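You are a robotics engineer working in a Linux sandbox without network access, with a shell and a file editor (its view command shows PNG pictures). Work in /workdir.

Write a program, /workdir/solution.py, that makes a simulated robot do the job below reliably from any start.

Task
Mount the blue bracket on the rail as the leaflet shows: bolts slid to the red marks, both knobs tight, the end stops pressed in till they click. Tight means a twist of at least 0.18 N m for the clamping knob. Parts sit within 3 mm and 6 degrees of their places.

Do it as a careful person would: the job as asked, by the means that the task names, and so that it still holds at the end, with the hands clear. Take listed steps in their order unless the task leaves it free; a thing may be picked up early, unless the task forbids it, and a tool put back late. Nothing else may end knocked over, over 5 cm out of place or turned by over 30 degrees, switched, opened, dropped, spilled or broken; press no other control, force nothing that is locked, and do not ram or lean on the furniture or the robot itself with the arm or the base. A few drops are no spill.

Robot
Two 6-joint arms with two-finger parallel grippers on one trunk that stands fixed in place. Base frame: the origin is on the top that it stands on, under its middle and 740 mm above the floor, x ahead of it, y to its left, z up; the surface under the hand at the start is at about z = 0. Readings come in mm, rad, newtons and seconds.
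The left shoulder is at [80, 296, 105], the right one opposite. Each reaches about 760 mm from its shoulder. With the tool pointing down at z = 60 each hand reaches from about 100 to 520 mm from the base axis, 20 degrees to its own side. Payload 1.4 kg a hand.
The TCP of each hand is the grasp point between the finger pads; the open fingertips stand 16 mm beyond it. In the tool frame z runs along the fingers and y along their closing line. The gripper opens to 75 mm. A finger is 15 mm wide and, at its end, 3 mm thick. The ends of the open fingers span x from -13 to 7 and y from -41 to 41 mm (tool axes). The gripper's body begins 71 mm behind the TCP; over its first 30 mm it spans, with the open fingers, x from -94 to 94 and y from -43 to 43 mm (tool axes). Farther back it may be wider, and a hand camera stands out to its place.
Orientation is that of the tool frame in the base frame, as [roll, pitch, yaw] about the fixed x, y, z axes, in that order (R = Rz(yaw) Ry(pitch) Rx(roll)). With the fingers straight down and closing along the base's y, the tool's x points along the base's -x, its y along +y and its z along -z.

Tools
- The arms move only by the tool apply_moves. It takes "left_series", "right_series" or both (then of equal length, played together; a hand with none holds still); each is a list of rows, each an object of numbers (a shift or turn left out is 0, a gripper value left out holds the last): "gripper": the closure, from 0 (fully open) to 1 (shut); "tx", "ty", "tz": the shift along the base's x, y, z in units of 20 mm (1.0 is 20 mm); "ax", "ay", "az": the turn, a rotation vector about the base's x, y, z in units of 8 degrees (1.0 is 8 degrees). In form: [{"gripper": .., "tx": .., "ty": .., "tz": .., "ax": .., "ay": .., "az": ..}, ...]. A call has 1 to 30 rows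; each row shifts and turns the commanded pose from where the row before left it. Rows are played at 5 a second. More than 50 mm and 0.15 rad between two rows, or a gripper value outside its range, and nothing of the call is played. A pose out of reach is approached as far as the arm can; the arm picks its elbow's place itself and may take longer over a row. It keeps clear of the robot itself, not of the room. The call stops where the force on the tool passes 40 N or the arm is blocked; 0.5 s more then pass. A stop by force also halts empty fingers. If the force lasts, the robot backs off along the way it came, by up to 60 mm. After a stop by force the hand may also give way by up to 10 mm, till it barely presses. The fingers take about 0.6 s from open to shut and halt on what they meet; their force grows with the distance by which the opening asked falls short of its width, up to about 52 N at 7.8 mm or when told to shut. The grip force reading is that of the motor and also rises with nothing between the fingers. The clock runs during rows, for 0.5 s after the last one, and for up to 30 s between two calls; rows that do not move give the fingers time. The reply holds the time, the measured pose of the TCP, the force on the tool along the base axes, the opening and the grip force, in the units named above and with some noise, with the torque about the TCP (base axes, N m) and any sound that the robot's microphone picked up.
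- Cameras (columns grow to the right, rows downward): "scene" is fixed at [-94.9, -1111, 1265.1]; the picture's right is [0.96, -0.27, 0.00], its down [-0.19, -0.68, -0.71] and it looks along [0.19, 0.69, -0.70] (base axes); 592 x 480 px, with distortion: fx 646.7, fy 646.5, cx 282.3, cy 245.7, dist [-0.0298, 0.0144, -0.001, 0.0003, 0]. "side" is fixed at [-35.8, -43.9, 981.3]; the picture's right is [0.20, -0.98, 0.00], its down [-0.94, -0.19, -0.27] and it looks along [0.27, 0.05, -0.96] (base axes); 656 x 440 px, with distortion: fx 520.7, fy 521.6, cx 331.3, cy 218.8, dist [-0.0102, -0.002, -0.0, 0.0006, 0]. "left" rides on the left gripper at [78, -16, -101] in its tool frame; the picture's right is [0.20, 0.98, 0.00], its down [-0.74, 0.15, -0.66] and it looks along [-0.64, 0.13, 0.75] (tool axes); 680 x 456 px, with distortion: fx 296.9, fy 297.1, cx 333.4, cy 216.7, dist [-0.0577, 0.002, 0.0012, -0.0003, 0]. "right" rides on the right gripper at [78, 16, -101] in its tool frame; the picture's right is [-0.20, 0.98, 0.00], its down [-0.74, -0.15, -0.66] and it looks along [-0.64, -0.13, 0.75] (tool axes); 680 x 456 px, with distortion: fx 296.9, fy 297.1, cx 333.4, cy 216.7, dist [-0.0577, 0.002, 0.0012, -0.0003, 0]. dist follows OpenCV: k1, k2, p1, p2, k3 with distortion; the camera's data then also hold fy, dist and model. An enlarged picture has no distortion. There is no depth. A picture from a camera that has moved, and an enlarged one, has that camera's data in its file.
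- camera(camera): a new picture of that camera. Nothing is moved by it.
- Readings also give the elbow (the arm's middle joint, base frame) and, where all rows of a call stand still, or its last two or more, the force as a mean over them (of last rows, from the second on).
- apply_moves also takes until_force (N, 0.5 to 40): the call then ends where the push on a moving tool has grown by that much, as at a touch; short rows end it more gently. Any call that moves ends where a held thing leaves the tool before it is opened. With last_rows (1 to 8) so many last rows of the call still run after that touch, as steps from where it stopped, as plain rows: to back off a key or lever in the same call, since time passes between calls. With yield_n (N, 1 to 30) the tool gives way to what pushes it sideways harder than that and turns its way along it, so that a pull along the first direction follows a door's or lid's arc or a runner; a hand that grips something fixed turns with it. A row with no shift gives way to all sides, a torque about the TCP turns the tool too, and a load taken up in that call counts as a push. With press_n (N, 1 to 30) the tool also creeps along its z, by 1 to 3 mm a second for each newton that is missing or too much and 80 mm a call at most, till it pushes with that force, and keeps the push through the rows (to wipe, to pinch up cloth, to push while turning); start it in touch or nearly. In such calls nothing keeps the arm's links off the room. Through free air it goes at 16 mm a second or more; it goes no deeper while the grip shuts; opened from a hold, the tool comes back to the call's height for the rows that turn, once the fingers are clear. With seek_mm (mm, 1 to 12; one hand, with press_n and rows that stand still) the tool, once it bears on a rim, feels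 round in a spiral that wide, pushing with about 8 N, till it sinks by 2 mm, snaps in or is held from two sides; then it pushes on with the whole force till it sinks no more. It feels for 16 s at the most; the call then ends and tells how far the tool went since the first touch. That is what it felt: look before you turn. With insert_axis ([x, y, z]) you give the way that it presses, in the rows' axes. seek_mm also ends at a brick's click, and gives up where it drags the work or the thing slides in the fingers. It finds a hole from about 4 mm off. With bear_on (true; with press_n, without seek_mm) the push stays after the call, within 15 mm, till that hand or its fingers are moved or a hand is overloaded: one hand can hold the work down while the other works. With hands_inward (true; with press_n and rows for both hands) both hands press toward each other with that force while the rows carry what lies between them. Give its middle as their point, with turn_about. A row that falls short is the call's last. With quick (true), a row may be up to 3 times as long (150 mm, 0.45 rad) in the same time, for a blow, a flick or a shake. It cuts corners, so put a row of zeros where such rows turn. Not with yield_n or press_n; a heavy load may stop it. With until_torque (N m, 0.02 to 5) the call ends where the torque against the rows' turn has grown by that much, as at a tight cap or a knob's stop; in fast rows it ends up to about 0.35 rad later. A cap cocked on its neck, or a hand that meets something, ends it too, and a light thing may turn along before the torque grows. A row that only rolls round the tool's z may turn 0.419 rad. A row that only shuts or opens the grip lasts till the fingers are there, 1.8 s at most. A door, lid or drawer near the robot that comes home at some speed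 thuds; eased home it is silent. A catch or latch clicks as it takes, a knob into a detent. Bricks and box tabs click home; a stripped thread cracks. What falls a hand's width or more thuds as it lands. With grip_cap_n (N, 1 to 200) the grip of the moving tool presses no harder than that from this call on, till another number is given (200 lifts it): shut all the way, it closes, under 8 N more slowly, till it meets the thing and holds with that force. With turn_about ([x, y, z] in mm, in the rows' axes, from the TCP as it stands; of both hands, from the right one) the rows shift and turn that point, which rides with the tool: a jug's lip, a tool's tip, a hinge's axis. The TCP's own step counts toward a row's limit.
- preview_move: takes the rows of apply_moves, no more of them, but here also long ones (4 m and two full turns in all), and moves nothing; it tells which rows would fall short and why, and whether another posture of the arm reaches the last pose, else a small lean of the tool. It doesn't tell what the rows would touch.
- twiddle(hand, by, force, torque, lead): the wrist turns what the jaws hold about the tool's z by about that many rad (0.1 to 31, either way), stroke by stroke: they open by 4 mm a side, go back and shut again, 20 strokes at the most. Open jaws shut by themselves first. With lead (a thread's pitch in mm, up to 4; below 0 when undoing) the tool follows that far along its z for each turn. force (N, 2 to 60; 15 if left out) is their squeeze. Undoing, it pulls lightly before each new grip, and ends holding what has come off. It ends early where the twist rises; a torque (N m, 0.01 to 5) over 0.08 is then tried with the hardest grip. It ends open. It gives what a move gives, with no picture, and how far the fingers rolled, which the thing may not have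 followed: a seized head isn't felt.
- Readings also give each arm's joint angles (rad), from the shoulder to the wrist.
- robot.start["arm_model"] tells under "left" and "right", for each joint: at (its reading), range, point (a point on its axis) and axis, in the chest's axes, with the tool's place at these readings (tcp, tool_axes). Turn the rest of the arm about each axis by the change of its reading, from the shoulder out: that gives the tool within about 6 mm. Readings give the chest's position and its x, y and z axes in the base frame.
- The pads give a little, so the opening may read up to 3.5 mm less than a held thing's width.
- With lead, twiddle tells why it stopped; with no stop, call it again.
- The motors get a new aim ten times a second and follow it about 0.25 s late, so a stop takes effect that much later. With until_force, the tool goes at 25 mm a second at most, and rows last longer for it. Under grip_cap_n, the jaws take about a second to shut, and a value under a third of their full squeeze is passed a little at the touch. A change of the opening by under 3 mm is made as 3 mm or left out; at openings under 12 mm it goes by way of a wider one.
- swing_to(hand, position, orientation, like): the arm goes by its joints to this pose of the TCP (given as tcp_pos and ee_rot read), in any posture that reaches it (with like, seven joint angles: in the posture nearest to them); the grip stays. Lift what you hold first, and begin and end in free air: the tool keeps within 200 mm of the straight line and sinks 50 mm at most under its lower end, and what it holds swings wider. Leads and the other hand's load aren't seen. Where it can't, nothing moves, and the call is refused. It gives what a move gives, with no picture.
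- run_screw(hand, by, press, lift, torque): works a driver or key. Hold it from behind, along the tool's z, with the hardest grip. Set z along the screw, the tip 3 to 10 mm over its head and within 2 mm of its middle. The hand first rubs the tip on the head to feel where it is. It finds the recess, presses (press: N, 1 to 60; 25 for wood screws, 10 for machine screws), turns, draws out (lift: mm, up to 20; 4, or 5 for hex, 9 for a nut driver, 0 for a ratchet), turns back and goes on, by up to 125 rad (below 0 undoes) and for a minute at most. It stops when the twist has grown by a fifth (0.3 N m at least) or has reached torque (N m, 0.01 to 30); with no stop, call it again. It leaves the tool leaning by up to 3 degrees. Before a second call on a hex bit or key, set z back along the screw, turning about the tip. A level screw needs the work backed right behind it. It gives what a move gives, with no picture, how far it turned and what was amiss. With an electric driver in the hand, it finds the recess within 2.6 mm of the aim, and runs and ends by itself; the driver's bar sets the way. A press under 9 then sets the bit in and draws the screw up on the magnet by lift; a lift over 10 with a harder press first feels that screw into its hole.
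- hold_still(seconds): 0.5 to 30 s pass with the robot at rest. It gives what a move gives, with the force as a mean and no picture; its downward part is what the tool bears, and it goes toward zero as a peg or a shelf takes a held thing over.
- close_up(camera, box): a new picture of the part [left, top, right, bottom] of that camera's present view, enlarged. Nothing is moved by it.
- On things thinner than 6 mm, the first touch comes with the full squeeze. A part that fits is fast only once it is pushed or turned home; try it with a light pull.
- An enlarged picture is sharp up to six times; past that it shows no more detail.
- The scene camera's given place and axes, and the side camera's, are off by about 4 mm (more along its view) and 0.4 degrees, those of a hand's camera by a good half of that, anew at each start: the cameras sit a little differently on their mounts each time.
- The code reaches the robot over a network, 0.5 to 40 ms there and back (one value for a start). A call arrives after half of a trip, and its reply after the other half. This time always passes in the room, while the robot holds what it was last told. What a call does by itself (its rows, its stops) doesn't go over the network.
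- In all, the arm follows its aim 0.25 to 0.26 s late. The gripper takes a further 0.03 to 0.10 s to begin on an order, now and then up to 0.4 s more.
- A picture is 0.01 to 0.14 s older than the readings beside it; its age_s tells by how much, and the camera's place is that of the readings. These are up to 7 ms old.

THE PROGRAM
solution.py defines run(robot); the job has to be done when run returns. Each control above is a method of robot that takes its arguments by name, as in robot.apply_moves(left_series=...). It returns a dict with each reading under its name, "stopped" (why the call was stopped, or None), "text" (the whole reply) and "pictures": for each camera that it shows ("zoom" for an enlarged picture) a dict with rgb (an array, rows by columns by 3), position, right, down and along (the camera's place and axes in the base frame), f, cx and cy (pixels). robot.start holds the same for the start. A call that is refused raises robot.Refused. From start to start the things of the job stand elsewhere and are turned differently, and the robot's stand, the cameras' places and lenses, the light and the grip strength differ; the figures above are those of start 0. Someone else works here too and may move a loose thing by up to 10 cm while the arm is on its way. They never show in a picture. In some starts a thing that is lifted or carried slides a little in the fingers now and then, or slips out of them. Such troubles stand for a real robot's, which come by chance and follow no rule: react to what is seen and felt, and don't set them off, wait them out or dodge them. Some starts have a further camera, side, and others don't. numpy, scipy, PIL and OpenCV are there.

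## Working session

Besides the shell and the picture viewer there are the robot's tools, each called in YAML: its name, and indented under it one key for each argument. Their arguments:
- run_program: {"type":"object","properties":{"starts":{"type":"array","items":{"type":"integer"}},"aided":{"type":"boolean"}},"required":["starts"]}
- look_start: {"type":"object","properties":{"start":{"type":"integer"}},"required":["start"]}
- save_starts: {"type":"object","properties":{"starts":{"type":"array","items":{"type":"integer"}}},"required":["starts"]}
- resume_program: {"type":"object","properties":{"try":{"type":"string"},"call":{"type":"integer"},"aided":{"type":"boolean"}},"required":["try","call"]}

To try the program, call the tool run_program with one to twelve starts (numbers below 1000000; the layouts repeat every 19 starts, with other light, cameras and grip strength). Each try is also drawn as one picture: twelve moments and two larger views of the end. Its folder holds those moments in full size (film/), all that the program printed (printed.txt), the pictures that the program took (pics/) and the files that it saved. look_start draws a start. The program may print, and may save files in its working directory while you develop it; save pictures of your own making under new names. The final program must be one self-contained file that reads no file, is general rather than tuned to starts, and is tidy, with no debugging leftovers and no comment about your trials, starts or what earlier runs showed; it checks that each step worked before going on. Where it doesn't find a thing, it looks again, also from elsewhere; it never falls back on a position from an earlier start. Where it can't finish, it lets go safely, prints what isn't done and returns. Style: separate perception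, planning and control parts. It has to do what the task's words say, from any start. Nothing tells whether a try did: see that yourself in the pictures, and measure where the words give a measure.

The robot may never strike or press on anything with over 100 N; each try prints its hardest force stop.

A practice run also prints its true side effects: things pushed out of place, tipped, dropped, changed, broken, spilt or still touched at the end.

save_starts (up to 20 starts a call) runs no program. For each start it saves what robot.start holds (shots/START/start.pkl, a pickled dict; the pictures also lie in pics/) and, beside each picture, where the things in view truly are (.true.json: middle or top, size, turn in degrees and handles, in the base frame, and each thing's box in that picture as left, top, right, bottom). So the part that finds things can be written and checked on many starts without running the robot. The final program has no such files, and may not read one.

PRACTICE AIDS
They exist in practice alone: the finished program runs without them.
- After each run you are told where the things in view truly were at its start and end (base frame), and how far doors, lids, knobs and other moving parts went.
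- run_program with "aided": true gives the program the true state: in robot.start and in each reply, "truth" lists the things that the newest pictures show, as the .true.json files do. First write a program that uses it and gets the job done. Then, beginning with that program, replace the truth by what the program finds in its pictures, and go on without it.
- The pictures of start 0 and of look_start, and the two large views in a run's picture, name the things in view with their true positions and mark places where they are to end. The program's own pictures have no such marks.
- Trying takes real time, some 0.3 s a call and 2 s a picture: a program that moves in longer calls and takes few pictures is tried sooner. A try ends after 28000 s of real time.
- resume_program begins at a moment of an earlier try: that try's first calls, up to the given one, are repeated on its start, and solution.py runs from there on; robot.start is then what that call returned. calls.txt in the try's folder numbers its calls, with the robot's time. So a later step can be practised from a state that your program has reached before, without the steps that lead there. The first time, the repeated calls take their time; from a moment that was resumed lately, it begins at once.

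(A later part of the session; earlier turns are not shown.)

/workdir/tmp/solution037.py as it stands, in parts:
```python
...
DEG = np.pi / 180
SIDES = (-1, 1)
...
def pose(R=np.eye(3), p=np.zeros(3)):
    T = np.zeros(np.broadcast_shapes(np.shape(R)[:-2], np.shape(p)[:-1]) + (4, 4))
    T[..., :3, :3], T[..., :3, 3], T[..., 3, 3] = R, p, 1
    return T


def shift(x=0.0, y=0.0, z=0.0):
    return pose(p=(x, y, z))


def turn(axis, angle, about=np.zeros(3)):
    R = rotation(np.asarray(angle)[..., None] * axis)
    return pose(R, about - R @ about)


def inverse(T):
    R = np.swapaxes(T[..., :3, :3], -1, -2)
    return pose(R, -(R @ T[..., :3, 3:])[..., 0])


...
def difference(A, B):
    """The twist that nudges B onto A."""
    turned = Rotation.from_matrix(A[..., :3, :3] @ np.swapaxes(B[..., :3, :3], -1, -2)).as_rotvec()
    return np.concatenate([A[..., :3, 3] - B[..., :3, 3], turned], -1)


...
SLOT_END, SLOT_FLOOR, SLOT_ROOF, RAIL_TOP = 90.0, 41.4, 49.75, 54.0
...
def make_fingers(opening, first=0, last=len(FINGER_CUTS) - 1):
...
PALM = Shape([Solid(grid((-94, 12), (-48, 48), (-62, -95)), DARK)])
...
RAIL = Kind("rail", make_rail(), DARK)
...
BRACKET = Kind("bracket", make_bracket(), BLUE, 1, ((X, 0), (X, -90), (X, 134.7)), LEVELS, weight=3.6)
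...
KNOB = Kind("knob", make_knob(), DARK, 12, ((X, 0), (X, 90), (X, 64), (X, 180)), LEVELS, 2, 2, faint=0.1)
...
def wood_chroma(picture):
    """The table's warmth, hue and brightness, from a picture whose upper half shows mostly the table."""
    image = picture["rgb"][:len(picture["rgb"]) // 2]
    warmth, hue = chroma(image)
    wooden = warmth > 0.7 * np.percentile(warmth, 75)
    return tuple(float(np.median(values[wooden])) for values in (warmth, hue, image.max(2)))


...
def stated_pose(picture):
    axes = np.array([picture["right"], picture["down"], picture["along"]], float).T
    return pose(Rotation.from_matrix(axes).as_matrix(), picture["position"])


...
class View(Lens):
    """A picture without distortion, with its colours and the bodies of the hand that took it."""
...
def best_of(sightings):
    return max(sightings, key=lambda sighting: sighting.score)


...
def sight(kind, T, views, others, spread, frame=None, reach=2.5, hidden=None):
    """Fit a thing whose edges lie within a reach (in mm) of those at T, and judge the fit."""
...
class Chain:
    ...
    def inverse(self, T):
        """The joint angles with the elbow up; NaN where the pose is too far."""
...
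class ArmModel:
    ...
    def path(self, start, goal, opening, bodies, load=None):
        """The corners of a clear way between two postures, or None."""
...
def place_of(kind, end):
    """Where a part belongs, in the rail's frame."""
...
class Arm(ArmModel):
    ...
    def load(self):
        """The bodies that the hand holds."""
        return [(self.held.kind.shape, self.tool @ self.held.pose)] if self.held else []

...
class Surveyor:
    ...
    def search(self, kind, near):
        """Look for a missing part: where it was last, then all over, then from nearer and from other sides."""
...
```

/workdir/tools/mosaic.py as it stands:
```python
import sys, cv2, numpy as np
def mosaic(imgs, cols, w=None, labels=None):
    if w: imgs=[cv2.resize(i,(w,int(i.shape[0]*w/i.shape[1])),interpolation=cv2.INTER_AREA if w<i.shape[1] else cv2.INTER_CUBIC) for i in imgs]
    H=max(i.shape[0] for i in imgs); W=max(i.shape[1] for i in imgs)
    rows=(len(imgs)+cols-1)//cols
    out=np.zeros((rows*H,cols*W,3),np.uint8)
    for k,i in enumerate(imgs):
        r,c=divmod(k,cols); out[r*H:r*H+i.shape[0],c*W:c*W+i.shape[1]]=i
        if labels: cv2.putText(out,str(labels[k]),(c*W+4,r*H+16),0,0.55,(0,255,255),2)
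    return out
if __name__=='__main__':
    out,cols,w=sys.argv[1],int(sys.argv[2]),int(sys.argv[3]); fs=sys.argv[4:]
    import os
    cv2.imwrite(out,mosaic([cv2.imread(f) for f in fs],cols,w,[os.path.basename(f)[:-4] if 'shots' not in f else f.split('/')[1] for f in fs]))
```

```bash
cd /workdir; cat src/d_planning.py
```

```text
# =============================================================================
# PLANNING: kinematics, clearance, viewpoints, paths, grasps and transfers
# =============================================================================

DOWN = turn(Y, np.pi)          # the tool pointing down, its camera towards the robot
PAD = np.array([-1.0, 0, 0])   # the middle of the fingertips in the tool's x
JOINT_MARGIN = 0.07
WRIST = np.arange(6) >= 3
STIFFNESS = np.where(WRIST, 12500.0, 80000.0)   # of the joints, in N mm per rad
HARDEST_PUSH = 30.0
RAISE = 40.0                   # how far the hand comes down to a thing and goes up from it
SPARE_OPENING = 12.0
SHOVE = 35.0                   # how far a part is pushed that can't be taken where it lies
TURNING_OPENING = 37.5         # of the fingers as they go back round a knob
CELL = 10.0
CELLS = np.dstack(np.meshgrid(np.arange(0, 560, CELL), np.arange(-660, 660, CELL), [0.0], indexing="ij"))


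class Trouble(Exception):
    """Something can't be done, or didn't go as planned."""


class Chain:
    """An arm's kinematics: a turning base, three parallel joints, then wrist yaw and roll."""

    def __init__(self, start, side):
        model = start["arm_model"][side]
        used = [k for k, axis in enumerate(model["axis"]) if any(axis)]
        chest = pose(np.array(start["chest axes"], float).T, start["chest position"])
        self.at, self.limits = np.array(model["at"])[used], np.array(model["range"])[used]
        self.points = transform(chest, np.array(model["point"])[used])
        self.axes = unit(np.array(model["axis"])[used] @ chest[:3, :3].T)
        self.home = chest @ pose(Rotation.from_matrix(np.array(model["tool_axes"]).T).as_matrix(), model["tcp"])
        self.wrist = self.points[5] + self.axes[5] * ((self.points[4] - self.points[5]) @ self.axes[5])

    def corrected(self, stand, flange):
        """This chain with its stand and its tool moved a little."""
        chain = copy.copy(self)
        chain.points, chain.wrist = transform(stand, self.points), transform(stand, self.wrist)
        chain.axes, chain.home = self.axes @ stand[:3, :3].T, stand @ self.home @ flange
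        return chain

    def forward(self, q, joints=6):
        """The tool's pose; for fewer joints, the motion that these give to the rest of the arm."""
        T = np.eye(4)
        for k in range(joints):
            T = T @ turn(self.axes[k], q[..., k] - self.at[k], self.points[k])
        return T @ self.home if joints == 6 else T

    def inverse(self, T):
        """The joint angles with the elbow up; NaN where the pose is too far."""
        (up, pitch, _, _, yaw, roll), (base, shoulder, elbow, hinge, _, _) = self.axes, self.points
        motion = T @ inverse(self.home)
        swing = angle_about(up, self.wrist - base, transform(motion, self.wrist) - base)
        motion = turn(up, -swing, base) @ motion
        R = motion[..., :3, :3]
        aside = (np.arcsin(np.clip(R @ roll @ pitch, -1, 1)) - np.arcsin(roll @ pitch)) * np.sign(
            np.cross(yaw, roll) @ pitch)
        dip = angle_about(pitch, roll, R @ roll)
        rolled = angle_about(roll, pitch, (turn(yaw, -aside) @ turn(pitch, -dip))[..., :3, :3] @ R @ pitch)
        span = transform(motion, self.wrist) - transform(turn(pitch, dip), self.wrist - hinge) - shoulder
        upper, fore = elbow - shoulder, hinge - elbow
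        cosine = (length(span) ** 2 - upper @ upper - fore @ fore) / (2 * length(upper) * length(fore))
        bend = np.arccos(np.where(abs(cosine) < 1, cosine, np.nan)) - angle_about(pitch, upper, fore)
        lean = angle_about(pitch, upper + transform(turn(pitch, bend), fore), span)
        return wrapped(self.at + np.stack([swing, lean, bend, dip - lean - bend, aside, rolled], -1))


def finger_points():
    """Points over the surface of the finger on the +y side, densest at the tip."""
    points = []
    for z in (16, 14.5, 11, 7, 3, -2.3, -8, -14, -20, -28, -35, -42, -48, -57, -70):
        x0, x1, y0, y1 = (np.interp(-z, -FINGER_CUTS[:, 0], FINGER_CUTS[:, k]) for k in range(1, 5))
        points.append(grid(np.linspace(x0, x1, 2 + int((x1 - x0) / (6 + (16 - z) / 5))), (y0, y1), (z,)))
    return np.vstack(points)


FINGER_POINTS = finger_points()
HAND_BALLS = np.vstack([
    grid(np.linspace(-88, 2, 6), (-37, 0, 37), (-79,), (8,)),
    [(-44, 0, -110, 34), (-44, 0, -140, 34), (-44, 0, -170, 48), (10, 0, -122, 12), (45, 0, -118, 18)]])


def both_fingers(opening):
    half = np.asarray(opening)[..., None, None] / 2
    return np.concatenate([(FINGER_POINTS + half * Y) * (1, s, 1) for s in SIDES], -2)


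class ArmModel:
    """What the planner knows of an arm.

    The robot reads and commands poses by the nominal chain. The planner works with the
    calibrated chain and with true joint angles, which are the readings plus offsets.
    """

    def __init__(self, chain, mount):
        self.nominal, self.chain, self.mount, self.offsets = chain, chain, mount, np.zeros(6)
        self.reading = chain.at

    @property
    def joints(self):
        return self.reading + self.offsets

    @property
    def tool(self):
        return self.chain.forward(self.joints)

    @property
    def base(self):
        return self.chain.points[0] * (1, 1, 0)

    def leeway(self, q):
        """How far the joints are from their ends, truly or as read; negative or NaN when out of reach."""
        low, high = self.chain.limits.T + (np.maximum(self.offsets, 0), np.minimum(self.offsets, 0))
        return np.minimum(np.minimum(q - low, high - q).min(-1), q[..., 2] - 0.3) - JOINT_MARGIN

    def clearance(self, q, opening, bodies, floor=-500.0, load=None, table=0.0):
        """The least gap between the arm and the bodies; the fingertips may come close to the floor."""
        tool = self.chain.forward(q)
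        fingers = transform(tool, both_fingers(np.broadcast_to(opening, q.shape[:-1])))
        allowance = 0.03 * (FINGERTIP - np.tile(FINGER_POINTS[:, 2], 2))
        tips = allowance < 0.3
        fingers[..., tips, 2] = np.maximum(fingers[..., tips, 2], np.asarray(floor)[..., None] + 5)
        balls = np.vstack([HAND_BALLS, np.r_[self.mount[:3, 3] - 12 * self.mount[:3, 2], 18]])
        if load is not None:
            balls = np.vstack([balls, np.c_[load, np.zeros(len(load))]])
        forearm = np.linspace(self.chain.points[2], self.chain.points[3], 5)[2:]
        points = [fingers, transform(tool, balls[:, :3]), transform(self.chain.forward(q, 3), forearm)]
        return room(np.concatenate(points, -2), np.r_[allowance, balls[:, 3] + 3, np.full(3, 50)], bodies, table)

    def effort(self, tools, opening, bodies, floor=-500.0, least=1.0, leniency=0.0):
        """A cost for each tool pose: high near joint ends and obstacles, infinite where it can't be taken."""
        q = self.chain.inverse(tools)
        leeway, cost = self.leeway(q) + leniency * JOINT_MARGIN / 2, np.full(tools.shape[:-2], np.inf)
        ok = leeway > 0
        if ok.any():
            opening, floor = (np.broadcast_to(a, ok.shape)[ok] for a in (opening, floor))
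            gap = self.clearance(q[ok], opening, bodies, floor) + leniency
            cost[ok] = np.where(gap > least, 8 / (1 + np.maximum(gap, 0)) + 0.1 / (0.03 + leeway[ok]), np.inf)
        return cost

    def levers(self, q):
        """How fast the fingertips sink as each joint turns."""
        tips = transform(self.chain.forward(q + 0.001 * np.eye(7, 6)), FINGERTIP * Z)
        return (tips[6, 2] - tips[:6, 2]) / 0.001

    def bending(self, q, force):
        """How far the joints give way under a force that pulls the fingertips down."""
        return force * self.levers(q) / STIFFNESS

    def post_as_read(self):
        """The robot keeps clear of its post by its readings, so the post seems to stand there too."""
        tool = moved(turn(Z, heading(-self.base)) @ DOWN, (110, 0, 75))
        return POST.shape, tool @ inverse(self.nominal.forward(self.chain.inverse(tool) - self.offsets))

    def ready(self, bearing):
        """A raised, drawn-in posture that faces the given way."""
        q = np.r_[0, -0.15, 1.55, 1.35, np.pi / 2, 0]
        swing = wrapped(bearing - heading(self.chain.wrist - self.base)) * self.chain.axes[0, 2]
        return q + np.r_[self.chain.at[0] + swing, np.zeros(5)]

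    def line(self, A, B, step):
        """Joint angles along the straight way of the tool from A to B."""
        twist = difference(B, A)
        rows = int(max(length(twist[:3]), 150 * length(twist[3:])) / step) + 1
        return self.chain.inverse(nudged(A, np.linspace(0, 1, rows + 1)[1:, None] * twist))

    def path(self, start, goal, opening, bodies, load=None):
        """The corners of a clear way between two postures, or None."""
        far = length((self.chain.forward(start) - self.chain.forward(goal))[:3, 3]) > 50

        def lifts(q):
            drawn_in = np.r_[q[0], self.ready(0)[1:5], q[5]]
            raised = [q - (0, angle, 0, 0, 0, 0) for angle in (0, 0.12, 0.3)]
            return [r for r in raised if not far or self.chain.forward(r)[2, 3] > 100] + [drawn_in]

        wanted = min(15, self.clearance(np.array([start, goal]), opening, bodies, load=load).min() - 1)
        ways = [np.array([start, a, b, goal]) for a in lifts(start) for b in lifts(goal)]
        for way in sorted(ways, key=lambda way: length(np.diff(way, axis=0)).sum()):
            dense = np.vstack([np.linspace(a, b, 2 + int(abs(b - a).max() / 0.03)) for a, b in zip(way, way[1:])])
            if self.clearance(dense, opening, bodies, load=load).min() >= wanted:
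                return way
        return None

    def viewpoints(self, target, distance, opening, bodies, screens, least):
        """Postures, best first, from which the camera sees a point clear of the fingers."""
        yaw, pitch, roll = grid(np.arange(0, 360, 15), (-15, 0, 15, 30), (-25, 0, 25)).T * DEG
        tools = turn(Z, yaw) @ DOWN @ turn(Y, pitch) @ turn(X, roll)
        ray = unit(np.array([0, 0, 85]) - self.mount[:3, 3])
        tools = moved(tools, target - transform(tools, self.mount[:3, 3] + distance * ray))
        q, slant = self.chain.inverse(tools), angle_between(tools[:, :3, :3] @ ray, -Z)
        cost = self.effort(tools, opening, bodies, least=least) + 4 * slant ** 2 + 0.5 * length(q - self.joints)
        for k in np.argsort(cost)[:np.isfinite(cost).sum()]:
            eye = transform(tools[k], self.mount[:3, 3])
            if cast(screens, eye, unit(target - eye)[None])[0][0] > distance - 25:
                yield q[k]


def far_apart(postures, start, count):
    """Some of the postures that differ as much as can be, in a short order from the start."""
    chosen, way = [start], [start]
    for _ in range(min(count, len(postures))):
        gaps = length((postures[:, None] - chosen) * (1.5, 2, 2, 2, 2, 0.6)).min(1)
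        chosen.append(postures[gaps.argmax()])
    del chosen[0]
    while chosen:
        way.append(chosen.pop(length(np.array(chosen) - way[-1]).argmin()))
    return way[1:]


class Scene:
    """What is known of the table: the rail, the parts on it, loose parts and everything else."""

    def __init__(self, arms):
        self.arms = arms
        self.fixed = [Thing(POST, np.eye(4))] + [Thing(FOOT, pose(p=arm.base)) for arm in arms]
        self.leaflet = self.rail = None
        self.boards, self.loose = [], []
        self.bare = np.zeros(CELLS.shape[:2], bool)
        self.mounted = {}   # (kind, end): pose in the rail's frame

    def on_rail(self, rail=None, skip=()):
        rail = self.rail if rail is None else rail
        return [(kind.shape, rail @ T) for (kind, end), T in self.mounted.items() if (kind, end) not in skip]

    def furniture(self):
        """The big bodies, which are known only roughly."""
        return [thing.body for thing in (*self.fixed, self.leaflet) if thing]

    def standing(self, skip=()):
        """Every body on the table; `skip` names loose things, boards or (kind, end) pairs to leave out."""
        rail = [] if self.rail is None else [(RAIL.shape, self.rail)] + self.on_rail(skip=skip)
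        return self.furniture() + [thing.body for thing in self.boards + self.loose if thing not in skip] + rail

    def obstacles(self, arm, skip=()):
        """Until the leaflet has been seen, the far side of the table counts as taken."""
        unseen = [] if self.leaflet else [(LEAFLET.shape, shift(390, y) @ turn(Z, -np.pi / 2)) for y in (-200, 200)]
        parked = [(PARKED_ARM, pose(p=other.base)) for other in self.arms if other is not arm]
        return self.standing(skip) + unseen + parked + [arm.post_as_read()]

    def grounded(self, part):
        """A loose part's pose with the height that its place implies, and the height of the floor round it.

        An arm sees heights a little wrongly, but its fingers err alike; so this pose is only for planning.
        """
        foot = part.centre * (1, 1, 0) + BOARD_TOP / 2 * Z
        outside = min([board.kind.shape.distance(transform(inverse(board.pose), foot[None]))[0]
                       for board in self.boards], default=np.inf)
        heights = [h for h in part.kind.heights if (outside < 5 if h else outside > -5.5)]
        height = min(heights, key=lambda h: abs(h - part.bottom))
        if part.bottom > height + 9:
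            return part.pose, part.bottom
        return moved(part.pose, (height - part.bottom) * Z), min(height, BOARD_TOP)

    def adopt(self, part):
        """Count a loose part as mounted if it already sits on the rail in its own way; tells whether it does."""
        kind, T = part.kind, inverse(self.rail) @ part.pose
        end = 0 if kind is BRACKET else int(np.sign(T[0, 3]))
        T = nearest_alike(kind, T, place_of(kind, end))
        off, along = abs(difference(T, place_of(kind, end))), {BOLT: SLOT_END - MARK + 3, STOP: 12}.get(kind, 6)
        if (kind, end) in self.mounted or (off > (along, 3, 10 if kind is KNOB else 4, 0.15, 0.15, 0.3)).any():
            return False
        self.mounted[kind, end] = flattened(T) @ shift(z=T[2, 3])
        self.loose.remove(part)
        return True

    def bolt_tip(self, end):
        """The tip of the bolt at one end, or the point midway between both, in the rail's frame."""
        tips = [transform(self.mounted[BOLT, side], BOLT_LENGTH * Z) for side in ((end,) if end else SIDES)]
        return np.mean(tips, 0) * (abs(end), abs(end) / 2, 1)

    def level(self, place):
        """The height of the highest part of the rail, or of what is on it, close to a place."""
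        rays = unit(np.c_[grid((-8, 0, 8), (-8, 0, 8)), np.full(9, -1000.0)])
        depth = cast([(RAIL.shape, self.rail)] + self.on_rail(), np.r_[place[:2], 1000.0], rays)[0]
        return max(1000 - np.median(depth), 0.0)


class Grasps:
    """The ways to take a part, its symmetry aside, as tool poses in the part's frame."""

    STEP = 7.5

    def __init__(self, kind, *families):
        """Each family: the point pinched, the closing line's turn from y, width, depth past it, greatest lean."""
< truncated lines 288-290 >
...leans, numbers = (np.array(column, float) for column in zip(*rows))
        pads = PAD + (FINGERTIP - depths)[:, None] * Z
        tools = pose(rotation(turns * DEG), points) @ turn(Y, leans * DEG) @ DOWN @ pose(p=-pads)
        fits = np.array([kind.shape.distance(transform(tool, both_fingers(width + 2))).min() > 0
                         for tool, width in zip(tools, widths)])
        self.tools, self.widths, self.depths = tools[fits], widths[fits], depths[fits]
        self.lean_gap = np.where(numbers[:, None] == numbers, abs(leans[:, None] - leans), np.inf)[fits][:, fits]


GRASPS = {
    BOLT: Grasps(BOLT, *[((0, 0, 25.5), yaw * Z, 10, 6, 120) for yaw in range(0, 180, 30)]),
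    BRACKET: Grasps(BRACKET, *[((0, 29, 32), yaw * Z, 5, 9, 15) for yaw in (0, 180)]),
    WASHER: Grasps(WASHER, ((0, 0, 2), 0 * Z, 24, 4, 0)),
    KNOB: Grasps(KNOB, ((0, 0, 18), 0 * Z, 31, 5.5, 180)),
    STOP: Grasps(STOP, ((0, 0, 8), 0 * Z, 32, 5, 180), ((0, 0, 8), 90 * Z, 14, 5, 180),
                 *[((0, 0, 4), 90 * s * X, 22, 5, 90) for s in SIDES])}
TURNING_GRASP = Grasps(KNOB, ((0, 0, 18), 0 * Z, 31, 3, 0)).tools[0]


def place_of(kind, end):
    """Where a part belongs, in the rail's frame."""
    if kind is BRACKET:
        return shift(z=RAIL_TOP)
    if kind is STOP:
        return shift(end * STOP_PLACE, 0, RAIL_TOP)
    height = {BOLT: SLOT_FLOOR, WASHER: RAIL_TOP + PLATE, KNOB: RAIL_TOP + PLATE + WASHER_HEIGHT}[kind]
    return shift(end * MARK, 0, height)


def route_of(kind, end):
    """Poses, in the rail's frame, that a part passes on the way to its place."""
    place = place_of(kind, end)
    if kind is BOLT:
        return np.array([shift(end * x, 0, SLOT_FLOOR + z) for x, z in
                         ((LANDING, 30), (LANDING, 0), (SLOT_END, 0), (65, 0), (MARK, 0), (MARK, 30))])
    return pose(p=np.outer((40, 20, 4.5 if kind is WASHER else 0), Z)) @ place


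def route_costs(arm, kind, route, grasps, widths, bodies, leniency=0.0):
    """For each symmetric turn of the part and each grasp: the cost of taking it along a route."""
    tools = route[:, None, None] @ kind.alike()[:, None] @ grasps
    lean = angle_between(tools[0, ..., :3, 2], -Z)
    cost, ok = np.full(lean.shape, np.inf), lean < (24 + 6 * leniency) * DEG
    openings = np.broadcast_to(widths, ok.shape)[ok] + 8
    efforts = arm.effort(tools[:, ok], openings, bodies, least=0.0, leniency=leniency)
    cost[ok] = efforts.max(0) + 25 * lean[ok] ** 2
    return cost


def bias_costs(arm, tools, biases):
    """Extra costs of tool poses; `biases` pairs earlier transfers with the cost of poses like theirs."""
    cost = np.zeros(tools.shape[:-2])
    for earlier, extra in biases:
        cosine = ((earlier.tool[:3, :3] * tools[..., :3, :3]).sum((-1, -2)) - 1) / 2
        near = length(tools[..., :3, 3] - earlier.tool[:3, 3]) < 100
        cost += extra * (earlier.arm is arm) * near * (cosine > np.cos((18 if extra > 0 else 8) * DEG))
    return cost


def pick_costs(arm, kind, T, floor, bodies, spare=SPARE_OPENING, biases=()):
    """For each grasp of a part that lies on a floor: the cost and the tool's pose."""
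    grasps = GRASPS[kind]
    tools = T @ kind.alike()[:, None] @ grasps.tools
    lean, skew = angle_between(tools[..., :3, 2], -Z), abs(tools[..., 2, 1])
    corners = FINGER_POINTS[FINGER_POINTS[:, 2] > 10]
    lowest = transform(tools, corners * (1, 0, 1))[..., 2].min(-1) - skew * (grasps.widths + spare) / 2
    back = np.maximum(floor + 0.6 - lowest, 0) / np.maximum(np.cos(lean), 0.1)
    tools = tools @ pose(p=-back[..., None] * Z)
    ok = (lean < 54 * DEG) & (skew < 0.3) & (grasps.depths - back > 1.2)
    cost = np.where(ok, 2 * lean ** 2 + 25 * skew ** 2 + 0.3 * back, np.inf)
    for lift, wider, share in ((0, spare, 1), (RAISE, spare, 0.3), (15, spare, 0), (0, 0, 0)):
        ok = np.isfinite(cost)
        openings = np.broadcast_to(grasps.widths, ok.shape)[ok] + wider
        effort = arm.effort(moved(tools[ok], lift * Z), openings, bodies, floor)
        cost[ok] += np.where(np.isfinite(effort), share * np.minimum(effort, 99), np.inf)
    cost += bias_costs(arm, tools, biases)
    best, each = cost.argmin(0), np.arange(cost.shape[1])
    return cost[best, each], tools[best, each]


def plan_stroke(arm, place, grasp, bodies):
    """The cost and the first and last angle of the best clockwise turn about a place's z in a grasp."""
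    angles = -np.arange(72) * 10 * DEG
    q = arm.chain.inverse(place @ turn(Z, angles) @ grasp)
    free = (arm.leeway(q) > 0) & (abs(np.diff(q, axis=0, append=q[-1:])).max(1) < 0.5)
    gap = np.full(len(q), -np.inf)
    gap[free] = arm.clearance(q[free], TURNING_OPENING, bodies)
    runs = [(18 / span + np.interp(gap[k:k + span + 1].min(), (-0.5, 0.5, 2, 4), (99, 6, 1.2, 0)),
             angles[[k, k + span]]) for span in range(3, 16) for k in range(36)]
    return min(runs, key=lambda run: run[0])


def plan_turning(scene, end):
    """The arm that is best placed to turn a knob, and the first and last angle of its strokes."""
    place = scene.rail @ place_of(KNOB, end)
    plans = [plan_stroke(arm, place, TURNING_GRASP, scene.obstacles(arm, [(KNOB, end)])) for arm in scene.arms]
    best = np.argmin([cost for cost, _ in plans])
    return scene.arms[best], plans[best][1]


def plan_presses(scene, end):
    """Arms and tool poses in an end stop's frame, best first, to press it in with the shut fingertips.

    A soft arm pushes by a command far past the touch, and that command too has to clear the robot's post.
    """
    yaw, pitch, roll = grid(np.arange(0, 360, 15), (-12, 0, 12), (-12, 0, 12)).T * DEG
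    place = scene.rail @ place_of(STOP, end)
    tools = shift(z=STOP.shape.high[2]) @ turn(Z, yaw) @ DOWN @ turn(Y, pitch) @ turn(X, roll) @ shift(z=-FINGERTIP)
    plans = []
    for arm in scene.arms:
        bodies = scene.obstacles(arm, [(STOP, end)])
        cost = sum(arm.effort(place @ shift(z=z) @ tools, 0, bodies, least=4) for z in (0, RAISE))
        for k in np.flatnonzero(np.isfinite(cost)):
            q = arm.chain.inverse(place @ tools[k])
            command = q + arm.bending(q, HARDEST_PUSH)
            gap = arm.clearance(command, 0, [arm.post_as_read()], table=-500)
            if arm.leeway(command) > 0:
                plans.append((cost[k] + 25 * (pitch[k] ** 2 + roll[k] ** 2) + 0.3 * max(25 - gap, 0), arm, tools[k]))
    return [plan[1:] for plan in sorted(plans, key=lambda plan: plan[0])]


def plan_slide(scene, kind, end):
    """An arm, a grasp and its width with which to slide a part on the rail to its place."""
    grasps, T = GRASPS[kind], scene.mounted[kind, end]
    route = scene.rail @ np.array([moved(T, RAISE * Z), T, place_of(kind, end)])
    costs = np.array([route_costs(arm, kind, route, grasps.tools, grasps.widths + 4,
                                  scene.obstacles(arm, [(kind, end)])) for arm in scene.arms])
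    a, fold, g = np.unravel_index(costs.argmin(), costs.shape)
    if not np.isfinite(costs.min()):
        raise Trouble(f"no way to slide the {kind.name}")
    return scene.arms[a], kind.alike()[fold] @ grasps.tools[g], grasps.widths[g]


@dataclass
class Transfer:
    arm: ArmModel
    part: Thing
    grasp: np.ndarray      # the tool's pose in the part's frame
    width: float
    opening: float         # of the fingers as they come down
    low: bool              # whether the fingertips belong on the floor
    cost: float
    end: int = 0           # the end of the rail that the part goes to
    relay: np.ndarray = None   # or the tool's pose where it is set down to be taken anew
    shove: np.ndarray = None   # or the shift of the shut fingers that push it along

    @property
    def tool(self):
        return self.part.pose @ self.grasp


def free_spots(scene, part, count=2):
    """Roomy places of bare table for a part: some for each arm, some that both reach."""
    spots = CELLS[scene.bare] + 5 * Z
    bodies = scene.standing([part])
    gap = np.min([shape.distance(transform(inverse(T), spots)) for shape, T in bodies], 0)
    unseen = cv2.distanceTransform(np.pad(scene.bare, 1).astype(np.uint8), cv2.DIST_L2, 3)[1:-1, 1:-1]
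    gap = np.minimum(gap, CELL * unseen[scene.bare] + 15) - part.kind.shape.radius
    strain = [np.maximum(abs(length(spots - arm.base) - 300) - 50, 0) for arm in scene.arms]
    chosen = []
    for awkward in (*strain, np.max(strain, 0)):
        worth = np.where(gap > 8, np.minimum(gap, 70) - 0.4 * awkward - 0.03 * length(spots - part.centre), -np.inf)
        for _ in range(count):
            for spot in chosen:
                worth[length(spots - spot) < 70] = -np.inf
            if len(spots) and np.isfinite(worth.max()):
                chosen.append(spots[worth.argmax()] * (1, 1, 0))
    return chosen


def resting_poses(scene, part):
    kind = part.kind
    return [kind.resting(rest, yaw, spot) for spot in free_spots(scene, part) for rest in kind.rests[:kind.firm]
            for yaw in np.arange(0, 360 / (1 if rest[1] else kind.folds), 30) * DEG]


def plan_set_down(scene, arm):
    """The tool's pose in which an arm can leave the part that it holds on the bare table."""
    held = arm.held
    states = np.array(resting_poses(scene, Thing(held.kind, arm.tool @ held.pose))).reshape(-1, 1, 4, 4)
    tools = (states @ held.kind.alike() @ inverse(held.pose)).reshape(-1, 4, 4)
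    cost = 8 * angle_between(tools[:, :3, 2], -Z) ** 2
    for lift in (3, RAISE):
        cost += arm.effort(moved(tools, lift * Z), arm.opening + SPARE_OPENING, scene.obstacles(arm), 0.0)
    if not np.isfinite(cost).any():
        raise Trouble(f"no place to set the {held.kind.name} down")
    return tools[cost.argmin()]


def shove_lines(scene, part, T, floor):
    """Where the fingertips may touch a part at T to push it into the open, which way, and at what cost.

    A bracket that lies on its back is best pushed high on its plate, which tips it upright.
    """
    corners, centre = transform(T, part.kind.shape.corners), transform(T, part.kind.shape.centre)
    lines = grid(np.arange(0, 360, 22.5) * DEG, (4, BOARD_TOP + 4), (0,)).tolist()
    if part.kind is BRACKET and T[2, 1] < -0.9:
        lines.append((heading(-T[:3, 2]), floor + 36, -20))
    for bearing, height, cost in lines:
        way, touched = turn(Z, bearing)[:3, 0], corners[corners[:, 2] > height + 2]
        passed = corners + 2 * Z + np.outer((0.3, 0.6, 1), SHOVE * way)[:, None]
        gaps = room(passed, 0, scene.standing([part]), -np.inf)
        if len(touched) and gaps.min() > 0:
            yield np.r_[centre[:2], height] + ((touched - centre) @ way).min() * way, way, cost - 0.5 * gaps[-1]


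def plan_shove(scene, part, biases):
    """A push with the shut fingers; the camera's side of the hand is never turned away from the part."""
    (T, floor), run_up, plans = scene.grounded(part), 8.0, []
    yaw, pitch, roll = grid(np.arange(90, 271, 45), (-25, 0, 25), (-25, 0, 25)).T * DEG
    for (touch, way, extra), arm in itertools.product(shove_lines(scene, part, T, floor), scene.arms):
        tools = turn(Z, heading(way) + yaw) @ DOWN @ turn(Y, pitch) @ turn(X, roll) @ shift(z=-FINGERTIP)
        tools, bodies = moved(tools, touch - run_up * way), scene.obstacles(arm, [part])
        stroke = (run_up + SHOVE) * way
        cost = extra + 8 * (pitch ** 2 + roll ** 2) + np.cos(yaw) ** 2 + bias_costs(arm, tools, biases)
        cost += np.max([arm.effort(moved(tools, lift * Z), 0, bodies + [(part.kind.shape, T)])
                        for lift in (0, 15, RAISE)], 0)
        cost += np.max([arm.effort(moved(tools, offset), 0, bodies)
                        for offset in (stroke / 2, stroke, stroke + RAISE * Z)], 0)
        if np.isfinite(cost.min()):
            plans.append(Transfer(arm, part, inverse(T) @ tools[cost.argmin()], 0, 0, False, cost.min(), shove=stroke))
    if not plans or sum(earlier.shove is not None and extra > 0 for earlier, extra in biases) > 4:
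        raise Trouble(f"no way to take the {part.kind.name}")
    return min(plans, key=lambda plan: plan.cost)


def plan_transfer(scene, part, ends, biases=(), spare=SPARE_OPENING):
    """The next move of a part: straight to the rail if it can go there, else to a better pose.

    Where there is no room for the fingers, they are opened less; if that won't do, the part is pushed along.
    """
    arms, kind, grasps = scene.arms, part.kind, GRASPS[part.kind]
    bodies = [scene.obstacles(arm, [part]) for arm in arms]
    T, floor = scene.grounded(part)
    picks = [pick_costs(arm, kind, T, floor, b, spare, biases) for arm, b in zip(arms, bodies)]
    pick, tools = map(np.array, zip(*picks))
    goal = np.array([[route_costs(arm, kind, scene.rail @ route_of(kind, end), grasps.tools, grasps.widths, b).min(0)
                      for arm, b in zip(arms, bodies)] for end in ends])
    total, onward = pick + goal.min(0), None
    if not total.min() < 12 and np.isfinite(pick).any():
        onward, relays = relay_costs(scene, part, bodies, goal.min(0), [pair for pair in biases if pair[1] > 0])
        total = pick + np.minimum(goal.min(0), onward)
    a, g = np.unravel_index(total.argmin(), total.shape)
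    if not np.isfinite(total[a, g]):
        if spare < SPARE_OPENING:
            return plan_shove(scene, part, biases)
        return plan_transfer(scene, part, ends, biases, spare / 2)
    tool, width = tools[a, g], grasps.widths[g]
    low = transform(tool, both_fingers(width))[:, 2].min() < floor + 1.5
    transfer = Transfer(arms[a], part, inverse(T) @ tool, width, width + spare, low, total[a, g])
    if onward is not None and onward[a, g] < goal[:, a, g].min():
        transfer.relay = relays[a, g]
    else:
        transfer.end = ends[goal[:, a, g].argmin()]
    return transfer


def relay_costs(scene, part, bodies, goal, biases):
    """For each arm and grasp: the cost to the rail by way of the table, and where to set the part down.

    A part may be set down a little tilted, since it settles by itself.
    """
    kind, grasps = part.kind, GRASPS[part.kind]
    states = resting_poses(scene, part)
    if not states:
        return np.full(goal.shape, np.inf), None
    found = [[pick_costs(arm, kind, T, 0.0, b, biases=biases) for T in states] for arm, b in zip(scene.arms, bodies)]
    pick, tools = (np.array([[pair[k] for pair in row] for row in found]) for k in (0, 1))
    tilted = np.where(grasps.lean_gap <= 2 * grasps.STEP, (grasps.lean_gap / 6) ** 2, np.inf)
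    like = np.array([[(row + tilted).argmin(1) for row in rows] for rows in pick])
    put = np.take_along_axis(pick, like, 2) + tilted[np.arange(len(tilted)), like] + 5
    onward = np.full(goal.shape, np.inf)
    for _ in range(4):
        remaining = (pick + np.minimum(goal, onward)[:, None]).min((0, 2))
        via = put + remaining[:, None]
        onward = via.min(1)
    arm, grasp = np.indices(goal.shape)
    state = via.argmin(1)
    return onward, tools[arm, state, like[arm, state, grasp]]
```

```bash
cd /workdir; python tools/build.py >/dev/null 2>&1; cmp solution.py tmp/solution037.py && echo "solution untouched"; cat tools/build.py; cat > dev/brk.py <<'EOF'
"""bracket offset along a finished run, from its plain hand pictures"""
import sys, glob, json, os, re
sys.path[:0]=['/workdir/build','/workdir/dev']
import numpy as np, cv2
from core import *
run=glob.glob('/workdir/runs/%s*'%sys.argv[1])[0]
rx,ry,rt=map(float,sys.argv[2:5])
first=int(sys.argv[5]); every=int(sys.argv[6]) if len(sys.argv)>6 else 1
def pic(path):
    d=json.load(open(path[:-4]+'.json')); d['rgb']=cv2.imread(path)[...,::-1]; return d
woods={s:wood_chroma(pic(run+'/pics/000_%s.png'%s)) for s in ('left','right')}
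files=sorted([f for f in glob.glob(run+'/pics/*.png') if re.search(r'_(left|right)\.png',f)],key=lambda f:int(os.path.basename(f).split('_')[0]))
files=[f for f in files if int(os.path.basename(f).split('_')[0])>=first][::every]
rail0=shift(rx,ry)@turn(Z,rt*DEG)
mounts={}
for s,y in (('left',-1),('right',1)):
    R=np.array([[0.2*-y,0.98,0],[-0.74,-0.15*y,-0.66],[-0.64,-0.13*y,0.75]]).T
    mounts[s]=pose(Rotation.from_matrix(R).as_matrix(),(78,16*y,-101))
last={}
for f in files:
    p=pic(f); side='left' if 'left' in os.path.basename(f) else 'right'
    cam=stated_pose(p); tool=cam@inverse(mounts[side])
    view=View(p,cam,woods[side],[(make_fingers(20.0),tool),(make_fingers(36.0),tool),(PALM,tool)])
    cands=[]
    for st in [rail0]+([last[side]] if side in last else []):
        for k in range(2):
            oth=[(BRACKET.shape,st@place_of(BRACKET,0))]
            fd=sight(RAIL,st,[view],oth,(10,10,10,.05,.05,.05),reach=12 if k==0 else 4); st=fd.pose
        cands.append(fd)
    fd=best_of(cands)
    if fd.support<0.4: print(os.path.basename(f),'rail %.2f'%fd.support); continue
    rail=last[side]=fd.pose
    bs=[]
    for x in (-3,0,3):
        T=rail@shift(x,0,RAIL_TOP)
        oth=[(RAIL.shape,rail)]+[(KNOB.shape,rail@place_of(KNOB,e)) for e in SIDES]
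        bs.append(sight(BRACKET,T,[view],oth,(2,1,.5,.01,.01,.03),pose(rail[:3,:3],T[:3,3]),3))
    b=best_of(bs); d=difference(inverse(rail)@b.pose,place_of(BRACKET,0))
    print(os.path.basename(f),'rail %.2f bracket %.2f  x %.1f y %.1f z %.1f yaw %.1f   tool'%(fd.support,b.support,*d[:3],d[5]/DEG),np.round((inverse(rail)@tool)[:3,3]),flush=True)
EOF
timeout 550 python dev/brk.py 037_start116 234 -8 5 330 2
```

```text
solution untouched
import glob,os,sys,re
os.makedirs('/workdir/build',exist_ok=True)
s=''.join(open(f).read() for f in sorted(glob.glob('/workdir/src/*.py')))
open('/workdir/build/core.py','w').write(s)
f=''.join(l for l in s.splitlines(True) if not re.match(r'\s*(log|mark)\(',l))
open('/workdir/build/final.py','w').write(f)
if 'final' in sys.argv: open('/workdir/solution.py','w').write(f)
print(s.count('\n'),'lines')
335_right.png rail 0.16
345_right.png rail 0.22
355_right.png rail 0.06
381_left.png rail 0.53 bracket 0.58  x 0.5 y 0.2 z -0.1 yaw -0.1   tool [ 37.   0. 111.]
394_left.png rail 0.57 bracket 0.65  x -0.0 y 0.5 z -0.2 yaw -0.3   tool [38. -1. 90.]
421_left.png rail 0.47 bracket 0.53  x -0.2 y 0.6 z -0.0 yaw -0.0   tool [-38.  -3. 114.]
433_left.png rail 0.58 bracket 0.55  x -0.4 y 0.4 z 0.1 yaw -0.2   tool [-39.  -1.  92.]
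439_left.png rail 0.60 bracket 0.58  x -0.4 y 0.6 z 0.2 yaw -0.1   tool [-39.  -1. 115.]
453_left.png rail 0.55 bracket 0.52  x -0.7 y 0.6 z -0.0 yaw -0.1   tool [-37.  -1.  94.]
469_left.png rail 0.61 bracket 0.53  x -0.6 y 0.5 z 0.0 yaw -0.1   tool [-37.  -0.  93.]
497_left.png rail 0.58 bracket 0.52  x -0.3 y 0.3 z -0.2 yaw -0.1   tool [-39.  -8. 126.]
509_left.png rail 0.59 bracket 0.51  x 3.5 y 0.4 z -0.1 yaw 0.8   tool [-36.  -2. 103.]
518_left.png rail 0.59 bracket 0.51  x 3.4 y 0.5 z -0.2 yaw 0.8   tool [-38.  -3. 123.]
527_left.png rail 0.60 bracket 0.50  x 3.5 y 0.5 z -0.2 yaw 0.8   tool [-34.  -3. 103.]
541_left.png rail 0.54 bracket 0.50  x 3.3 y 0.4 z -0.0 yaw 0.8   tool [-29.  -4. 139.]
550_left.png rail 0.54 bracket 0.51  x 3.6 y 0.3 z 0.0 yaw 0.8   tool [-29.  -2. 115.]
562_left.png rail 0.61 bracket 0.54  x 3.5 y 0.3 z -0.0 yaw 0.8   tool [-32.  -5.  98.]
574_left.png rail 0.61 bracket 0.54  x 3.4 y 0.3 z -0.0 yaw 0.8   tool [-34.  -5.  97.]
586_left.png rail 0.60 bracket 0.54  x 3.3 y 0.3 z -0.0 yaw 0.8   tool [-35.  -4.  98.]
599_left.png rail 0.60 bracket 0.54  x 3.3 y 0.3 z -0.0 yaw 0.8   tool [-34.  -4.  98.]
617_left.png rail 0.57 bracket 0.54  x 3.2 y 0.4 z -0.1 yaw 0.9   tool [-35.  -3.  94.]
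630_left.png rail 0.55 bracket 0.53  x 3.3 y 0.4 z -0.1 yaw 0.9   tool [-38.  -3.  96.]
648_left.png rail 0.54 bracket 0.54  x 3.4 y 0.4 z -0.0 yaw 0.8   tool [-37.  -4.  96.]
654_left.png rail 0.59 bracket 0.53  x 3.2 y 0.4 z -0.1 yaw 0.8   tool [-36.  -2.  98.]
666_left.png rail 0.57 bracket 0.54  x 3.2 y 0.4 z -0.1 yaw 0.9   tool [-37.  -4.  95.]
685_left.png rail 0.55 bracket 0.54  x 3.3 y 0.3 z -0.0 yaw 0.8   tool [-38.  -3.  92.]
703_left.png rail 0.55 bracket 0.52  x 3.0 y 0.1 z -0.0 yaw 0.7   tool [-36.  -2.  91.]
722_left.png rail 0.55 bracket 0.53  x 3.0 y 0.4 z -0.1 yaw 0.9   tool [-37.  -3.  91.]
740_left.png rail 0.54 bracket 0.53  x 3.2 y 0.0 z -0.0 yaw 0.6   tool [-37.  -2.  90.]
771_left.png rail 0.54 bracket 0.54  x 3.0 y 0.2 z -0.1 yaw 0.7   tool [-37.   0.  88.]
777_left.png rail 0.53 bracket 0.54  x 3.0 y 0.2 z -0.1 yaw 0.8   tool [-38.   1.  91.]
796_left.png rail 0.53 bracket 0.53  x 3.1 y 0.0 z -0.0 yaw 0.6   tool [-37.  -3.  88.]
815_left.png rail 0.53 bracket 0.53  x 3.2 y 0.1 z -0.0 yaw 0.6   tool [-37.  -3.  87.]
826_left.png rail 0.64 bracket 0.51  x 3.4 y 0.4 z 0.0 yaw 0.7   tool [-36.  -3.  91.]
849_right.png rail 0.40
860_right.png rail 0.39
870_right.png rail 0.40 bracket 0.17  x 2.8 y -1.7 z 0.1 yaw -0.5   tool [ 39.  18. 106.]
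883_right.png rail 0.33
893_left.png rail 0.62 bracket 0.75  x 3.3 y 0.0 z -0.2 yaw 0.1   tool [ 46.  -1. 114.]
899_left.png rail 0.61 bracket 0.73  x 3.2 y 0.1 z -0.2 yaw 0.2   tool [46. -2. 97.]
912_left.png rail 0.63 bracket 0.71  x 3.3 y 0.1 z -0.2 yaw 0.2   tool [ 42.  -2. 100.]
924_left.png rail 0.62 bracket 0.74  x 3.2 y 0.2 z -0.2 yaw 0.3   tool [42. -0. 97.]
936_left.png rail 0.62 bracket 0.72  x 3.1 y 0.0 z -0.2 yaw 0.3   tool [40. -2. 99.]
948_left.png rail 0.62 bracket 0.69  x 3.3 y 0.0 z -0.2 yaw 0.3   tool [40. -2. 97.]
960_left.png rail 0.62 bracket 0.70  x 3.4 y 0.1 z -0.2 yaw 0.3   tool [40. -1. 96.]
973_left.png rail 0.64 bracket 0.70  x 3.3 y 0.1 z -0.2 yaw 0.2   tool [41. -2. 96.]
985_left.png rail 0.63 bracket 0.73  x 3.4 y 0.1 z -0.2 yaw 0.2   tool [41.  1. 95.]
997_left.png rail 0.62 bracket 0.70  x 3.5 y 0.1 z -0.2 yaw 0.3   tool [41. -3. 90.]
1009_left.png rail 0.60 bracket 0.70  x 3.5 y 0.1 z -0.2 yaw 0.3   tool [40. -3. 90.]
1021_left.png rail 0.61 bracket 0.67  x 3.5 y 0.0 z -0.2 yaw 0.4   tool [40. -2. 90.]
1027_left.png rail 0.64 bracket 0.70  x 3.3 y 0.2 z -0.2 yaw 0.3   tool [42. -2. 96.]
1040_left.png rail 0.63 bracket 0.70  x 3.3 y 0.1 z -0.2 yaw 0.3   tool [39. -1. 95.]
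1052_left.png rail 0.64 bracket 0.71  x 3.3 y 0.1 z -0.2 yaw 0.2   tool [41. -2. 94.]
1064_left.png rail 0.64 bracket 0.71  x 3.4 y 0.0 z -0.2 yaw 0.3   tool [39. -0. 94.]
1076_left.png rail 0.62 bracket 0.71  x 3.3 y 0.1 z -0.2 yaw 0.3   tool [39. -0. 94.]
1088_left.png rail 0.63 bracket 0.68  x 3.3 y 0.1 z -0.2 yaw 0.3   tool [39. -2. 93.]
1100_left.png rail 0.64 bracket 0.70  x 3.2 y 0.1 z -0.2 yaw 0.3   tool [41. -2. 93.]
1113_left.png rail 0.64 bracket 0.70  x 3.2 y 0.0 z -0.2 yaw 0.3   tool [39. -0. 92.]
1131_left.png rail 0.64 bracket 0.68  x 3.3 y 0.1 z -0.2 yaw 0.4   tool [39. -2. 90.]
1149_left.png rail 0.64 bracket 0.70  x 3.3 y 0.1 z -0.2 yaw 0.3   tool [40. -2. 91.]
1180_left.png rail 0.63 bracket 0.68  x 3.2 y -0.1 z -0.2 yaw 0.3   tool [43. -2. 89.]
1202_left.png rail 0.65 bracket 0.70  x 3.4 y 0.1 z -0.2 yaw 0.2   tool [42. -3. 89.]
1213_left.png rail 0.61 bracket 0.54  x 3.3 y -0.2 z -0.1 yaw 0.3   tool [41. -4. 91.]
1236_left.png rail 0.72 bracket 0.70  x 3.4 y 0.6 z 0.1 yaw 0.1   tool [  -6. -231.  173.]
1267_right.png rail 0.19
1277_right.png rail 0.15
1285_right.png rail 0.11
1314_right.png rail 0.21
1328_right.png rail 0.48 bracket 0.19  x -0.2 y 0.1 z 0.3 yaw 0.4   tool [ 78.  14. 105.]
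1337_right.png rail 0.51 bracket 0.50  x 3.3 y -0.0 z 0.0 yaw 0.2   tool [79.  1. 94.]
1351_right.png rail 0.53 bracket 0.54  x 3.2 y 0.2 z 0.1 yaw 0.3   tool [ 76.   1. 123.]
```

```bash
cd /workdir; P=runs/037_start116/pics; python tools/mosaic.py tmp/m116.png 3 520 $P/497_left.png $P/498_zoom.png $P/500_left.png $P/508_zoom.png $P/509_left.png $P/514_zoom.png $P/515_left.png $P/519_zoom.png $P/527_left.png; cat dev/driver.py dev/harness.py; ls runs/036_start101 | head -40; cat dev/t_shove.py
```

```text
import sys; sys.path.insert(0,'/workdir/dev')
from harness import *
def run(robot):
    drive(robot)
"""dev only: logs calls, fits and state"""
import os; os.environ['OMP_NUM_THREADS']=os.environ['OPENBLAS_NUM_THREADS']='1'
import glob,sys,pickle,time,traceback,shutil; sys.path[:0]=['/workdir/build']
import core
from core import np,cv2
cv2.setNumThreads(1); np.set_printoptions(precision=1,suppress=True,linewidth=200)
class Spy:
    def __init__(s,robot,n0=0):
        s.r=robot; s.start=robot.start; s.Refused=robot.Refused; s.n=n0; s.clock=0; s.calls=[]; s.f=open('dev.log','w',buffering=1); s.t0=time.time(); s.fits=[]; s.truth=robot.start.get('truth')
    def log(s,*a): print('[%d %.0fs/%.0f]'%(s.n,s.clock,time.time()-s.t0),*a,file=s.f)
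    def __getattr__(s,name):
        fn=getattr(s.r,name)
        def call(**k):
            r=fn(**k); s.n+=1; s.clock=r.get('clock',s.clock); s.truth=r.get('truth',s.truth)
            s.calls.append((s.n,name,k,{a:b for a,b in r.items() if a not in('pictures','truth')}))
            extra=[l for l in r['text'].split('\n') if not l.startswith(('left_','right_','clock','chest','left joints','right joints','left mean','right mean')) and 'times; it has' not in l and l.strip()]
            if name not in('camera','close_up') and(r['stopped'] or extra): s.log('  !',name,r['stopped'],' | '.join(extra)[:400])
            return r
        return call
    def __getstate__(s): return {}
    def __setstate__(s,d): pass
NAMES={id(v.shape):k for k,v in vars(core).items() if isinstance(v,core.Kind)}
NAMES.update({id(b.shape):'BOARD%d'%i for i,b in enumerate(core.BOARDS)})
def install(spy):
    core.log=spy.log
    look=core.Arm.look
    def look2(self,*a,**k):
        v=look(self,*a,**k); v.n=spy.n; spy.fits.append(('view',spy.n,self.side,v.pose,self.wood,self.opening,self.tool,self.reading)); return v
    core.Arm.look=look2
    depth=[0]
    def wrap(name):
        fn=getattr(core,name)
        def w(*a,**k):
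            depth[0]+=1; t=time.process_time()
            try: r=fn(*a,**k)
            finally: depth[0]-=1
            if depth[0]==0:
                shape=a[0] if name=='fit' else a[0].shape; views=a[1] if name=='locate' else [a[2]] if name=='settled' else a[2]; others=a[2] if name=='locate' else a[3]
                nm=NAMES.get(id(shape),'FINGERS')
                spy.fits.append(('fit',[v.n for v in views],name,nm,r.pose,r.support,r.colouring,r.strain,[(NAMES.get(id(s)),T) for s,T in others]))
                spy.log('   ',name,nm,'pic',views[0].n,'sup %.2f col %.2f strain %.1f score %.2f'%(r.support,r.colouring,r.strain,r.score),core.transform(r.pose,shape.centre),'tilt %.1f'%(core.angle_between(r.pose[:3,2],core.Z)/core.DEG),'%.1fs'%(time.process_time()-t))
            return r
        setattr(core,name,w)
    for n in('fit','sight','locate','settled'): wrap(n)
class P(pickle.Pickler):
    def persistent_id(s,o):
        if isinstance(o,Spy): return 'robot'
        for k,v in vars(core).items():
            if v is o and isinstance(o,core.Kind): return k
        for i,b in enumerate(core.BOARDS):
            if b is o: return 'BOARDS[%d]'%i
def save(obj,f): P(open(f,'wb')).dump(obj)
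def restore(f,robot=None):
    class U(pickle.Unpickler):
        def persistent_load(s,k): return robot if k=='robot' else eval(k,vars(core))
    return U(open(f,'rb')).load()
def finish(spy): pickle.dump((spy.calls,spy.fits),open('spy.pkl','wb'))
def drive(robot,resume=None,body=None,most=9):
    """resume=(run dir name, call)"""
    spy=Spy(robot,resume[1] if resume else 0); install(spy)
    def mark(job): save(job,'step%d.pkl'%spy.n); spy.log('STEP',[(k.name,e) for k,e in job.undone()][:1],'troubled' if job.troubled else '')
    core.mark=mark; core.print=lambda *a:None; core.MOST_TROUBLES=most
    try:
        job=restore(glob.glob('/workdir/runs/%s*/step%d.pkl'%resume)[0],spy) if resume else core.Job(spy)
        if body: body(job,spy)
        else:
            job.work(); job.stand_clear(); save(job,'end.pkl'); spy.log('END undone',[(k.name,e) for k,e in job.undone()]); print('undone',[(k.name,e) for k,e in job.undone()])
    except Exception: spy.log(traceback.format_exc()); print('CRASH')
    finally: finish(spy)
calls.txt
dev.log
end.pkl
film
film.png
pics
printed.txt
solution.py
spy.pkl
step0.pkl
step1027.pkl
step1048.pkl
step117.pkl
step144.pkl
step186.pkl
step188.pkl
step20.pkl
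step239.pkl
step241.pkl
step252.pkl
step268.pkl
step311.pkl
step313.pkl
step344.pkl
step346.pkl
step367.pkl
step403.pkl
step405.pkl
step440.pkl
step66.pkl
step68.pkl
step702.pkl
step738.pkl
step935.pkl
step971.pkl
step993.pkl
step995.pkl
import sys; sys.path.insert(0,'/workdir/dev')
from harness import *
from core import *
def body(job,spy):
    sc=job.scene
    def guarded(f):
        try: return f()
        except Trouble as e:
            spy.log('TROUBLE',e); job.setbacks+=1; job.recover()
    while job.preparations: guarded(job.step)
    core.mark(job)
    def show(tag,kind): spy.log('TEST',tag,[(p.centre,np.round(p.pose[2,:3],2).tolist()) for p in sc.loose if p.kind is kind])
    for part in [p for p in sc.loose if p.kind is not BRACKET and sc.grounded(p)[1]<6]:
        real=core.plan_transfer; show('before '+part.kind.name,part.kind)
        core.plan_transfer=lambda scene,part,ends,biases=(),spare=0: core.plan_shove(scene,part,biases)
        if part in sc.loose: guarded(lambda:job.fetch(part,[1]))
        core.plan_transfer=real; job.tried.clear(); show('after '+part.kind.name,part.kind)
    core.mark(job)
    br=lambda:[p for p in sc.loose if p.kind is BRACKET][0]
    t=job.fetch(br(),[0]); guarded(lambda:job.set_down(t.arm,plan_set_down(sc,t.arm))); job.tried.clear(); show('set down',BRACKET)
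    core.mark(job)
    part=br(); T=sc.grounded(part)[0]; th=np.linspace(-12,78,16)*DEG
    tips=transform(T,np.c_[0*th,31.6+40*np.sin(th)-7*np.cos(th),40*np.cos(th)+5*np.sin(th)]); best=None
    for arm in job.arms:
        for yaw in (90,270,180):
            tools=pose(p=tips)@turn(Z,heading(T[:3,1])+yaw*DEG)@DOWN@shift(z=-FINGERTIP)
            c=arm.effort(np.vstack([tools,moved(tools[[0,-1]],40*Z)]),0,sc.obstacles(arm,[part])).max()+(yaw==180)
            if best is None or c<best[0]: best=c,arm,tools
    c,arm,tools=best; spy.log('TEST tipping',c,arm.side)
    if not np.isfinite(c): return
    job.hover(arm,moved(tools[0],40*Z),0); arm.reach(arm.chain.inverse(moved(tools[0],24*Z)),1.5,3); arm.slide(*tools,step=5)
    out=moved(tools[-1],25*T[:3,1]+5*Z); arm.slide(out,moved(out,90*Z))
    sc.loose.remove(part); part.pose=moved(part.pose,40*T[:3,1]); job.lost.append(part); job.recover(); show('tipped',BRACKET); core.mark(job)
    for k in range(5):
        if abs(br().pose[2,2])>0.9: break
        guarded(lambda:job.fetch(br(),[0])); show('righted?',BRACKET)
    job.stand_clear()
def run(robot):
    drive(robot,body=body)
```

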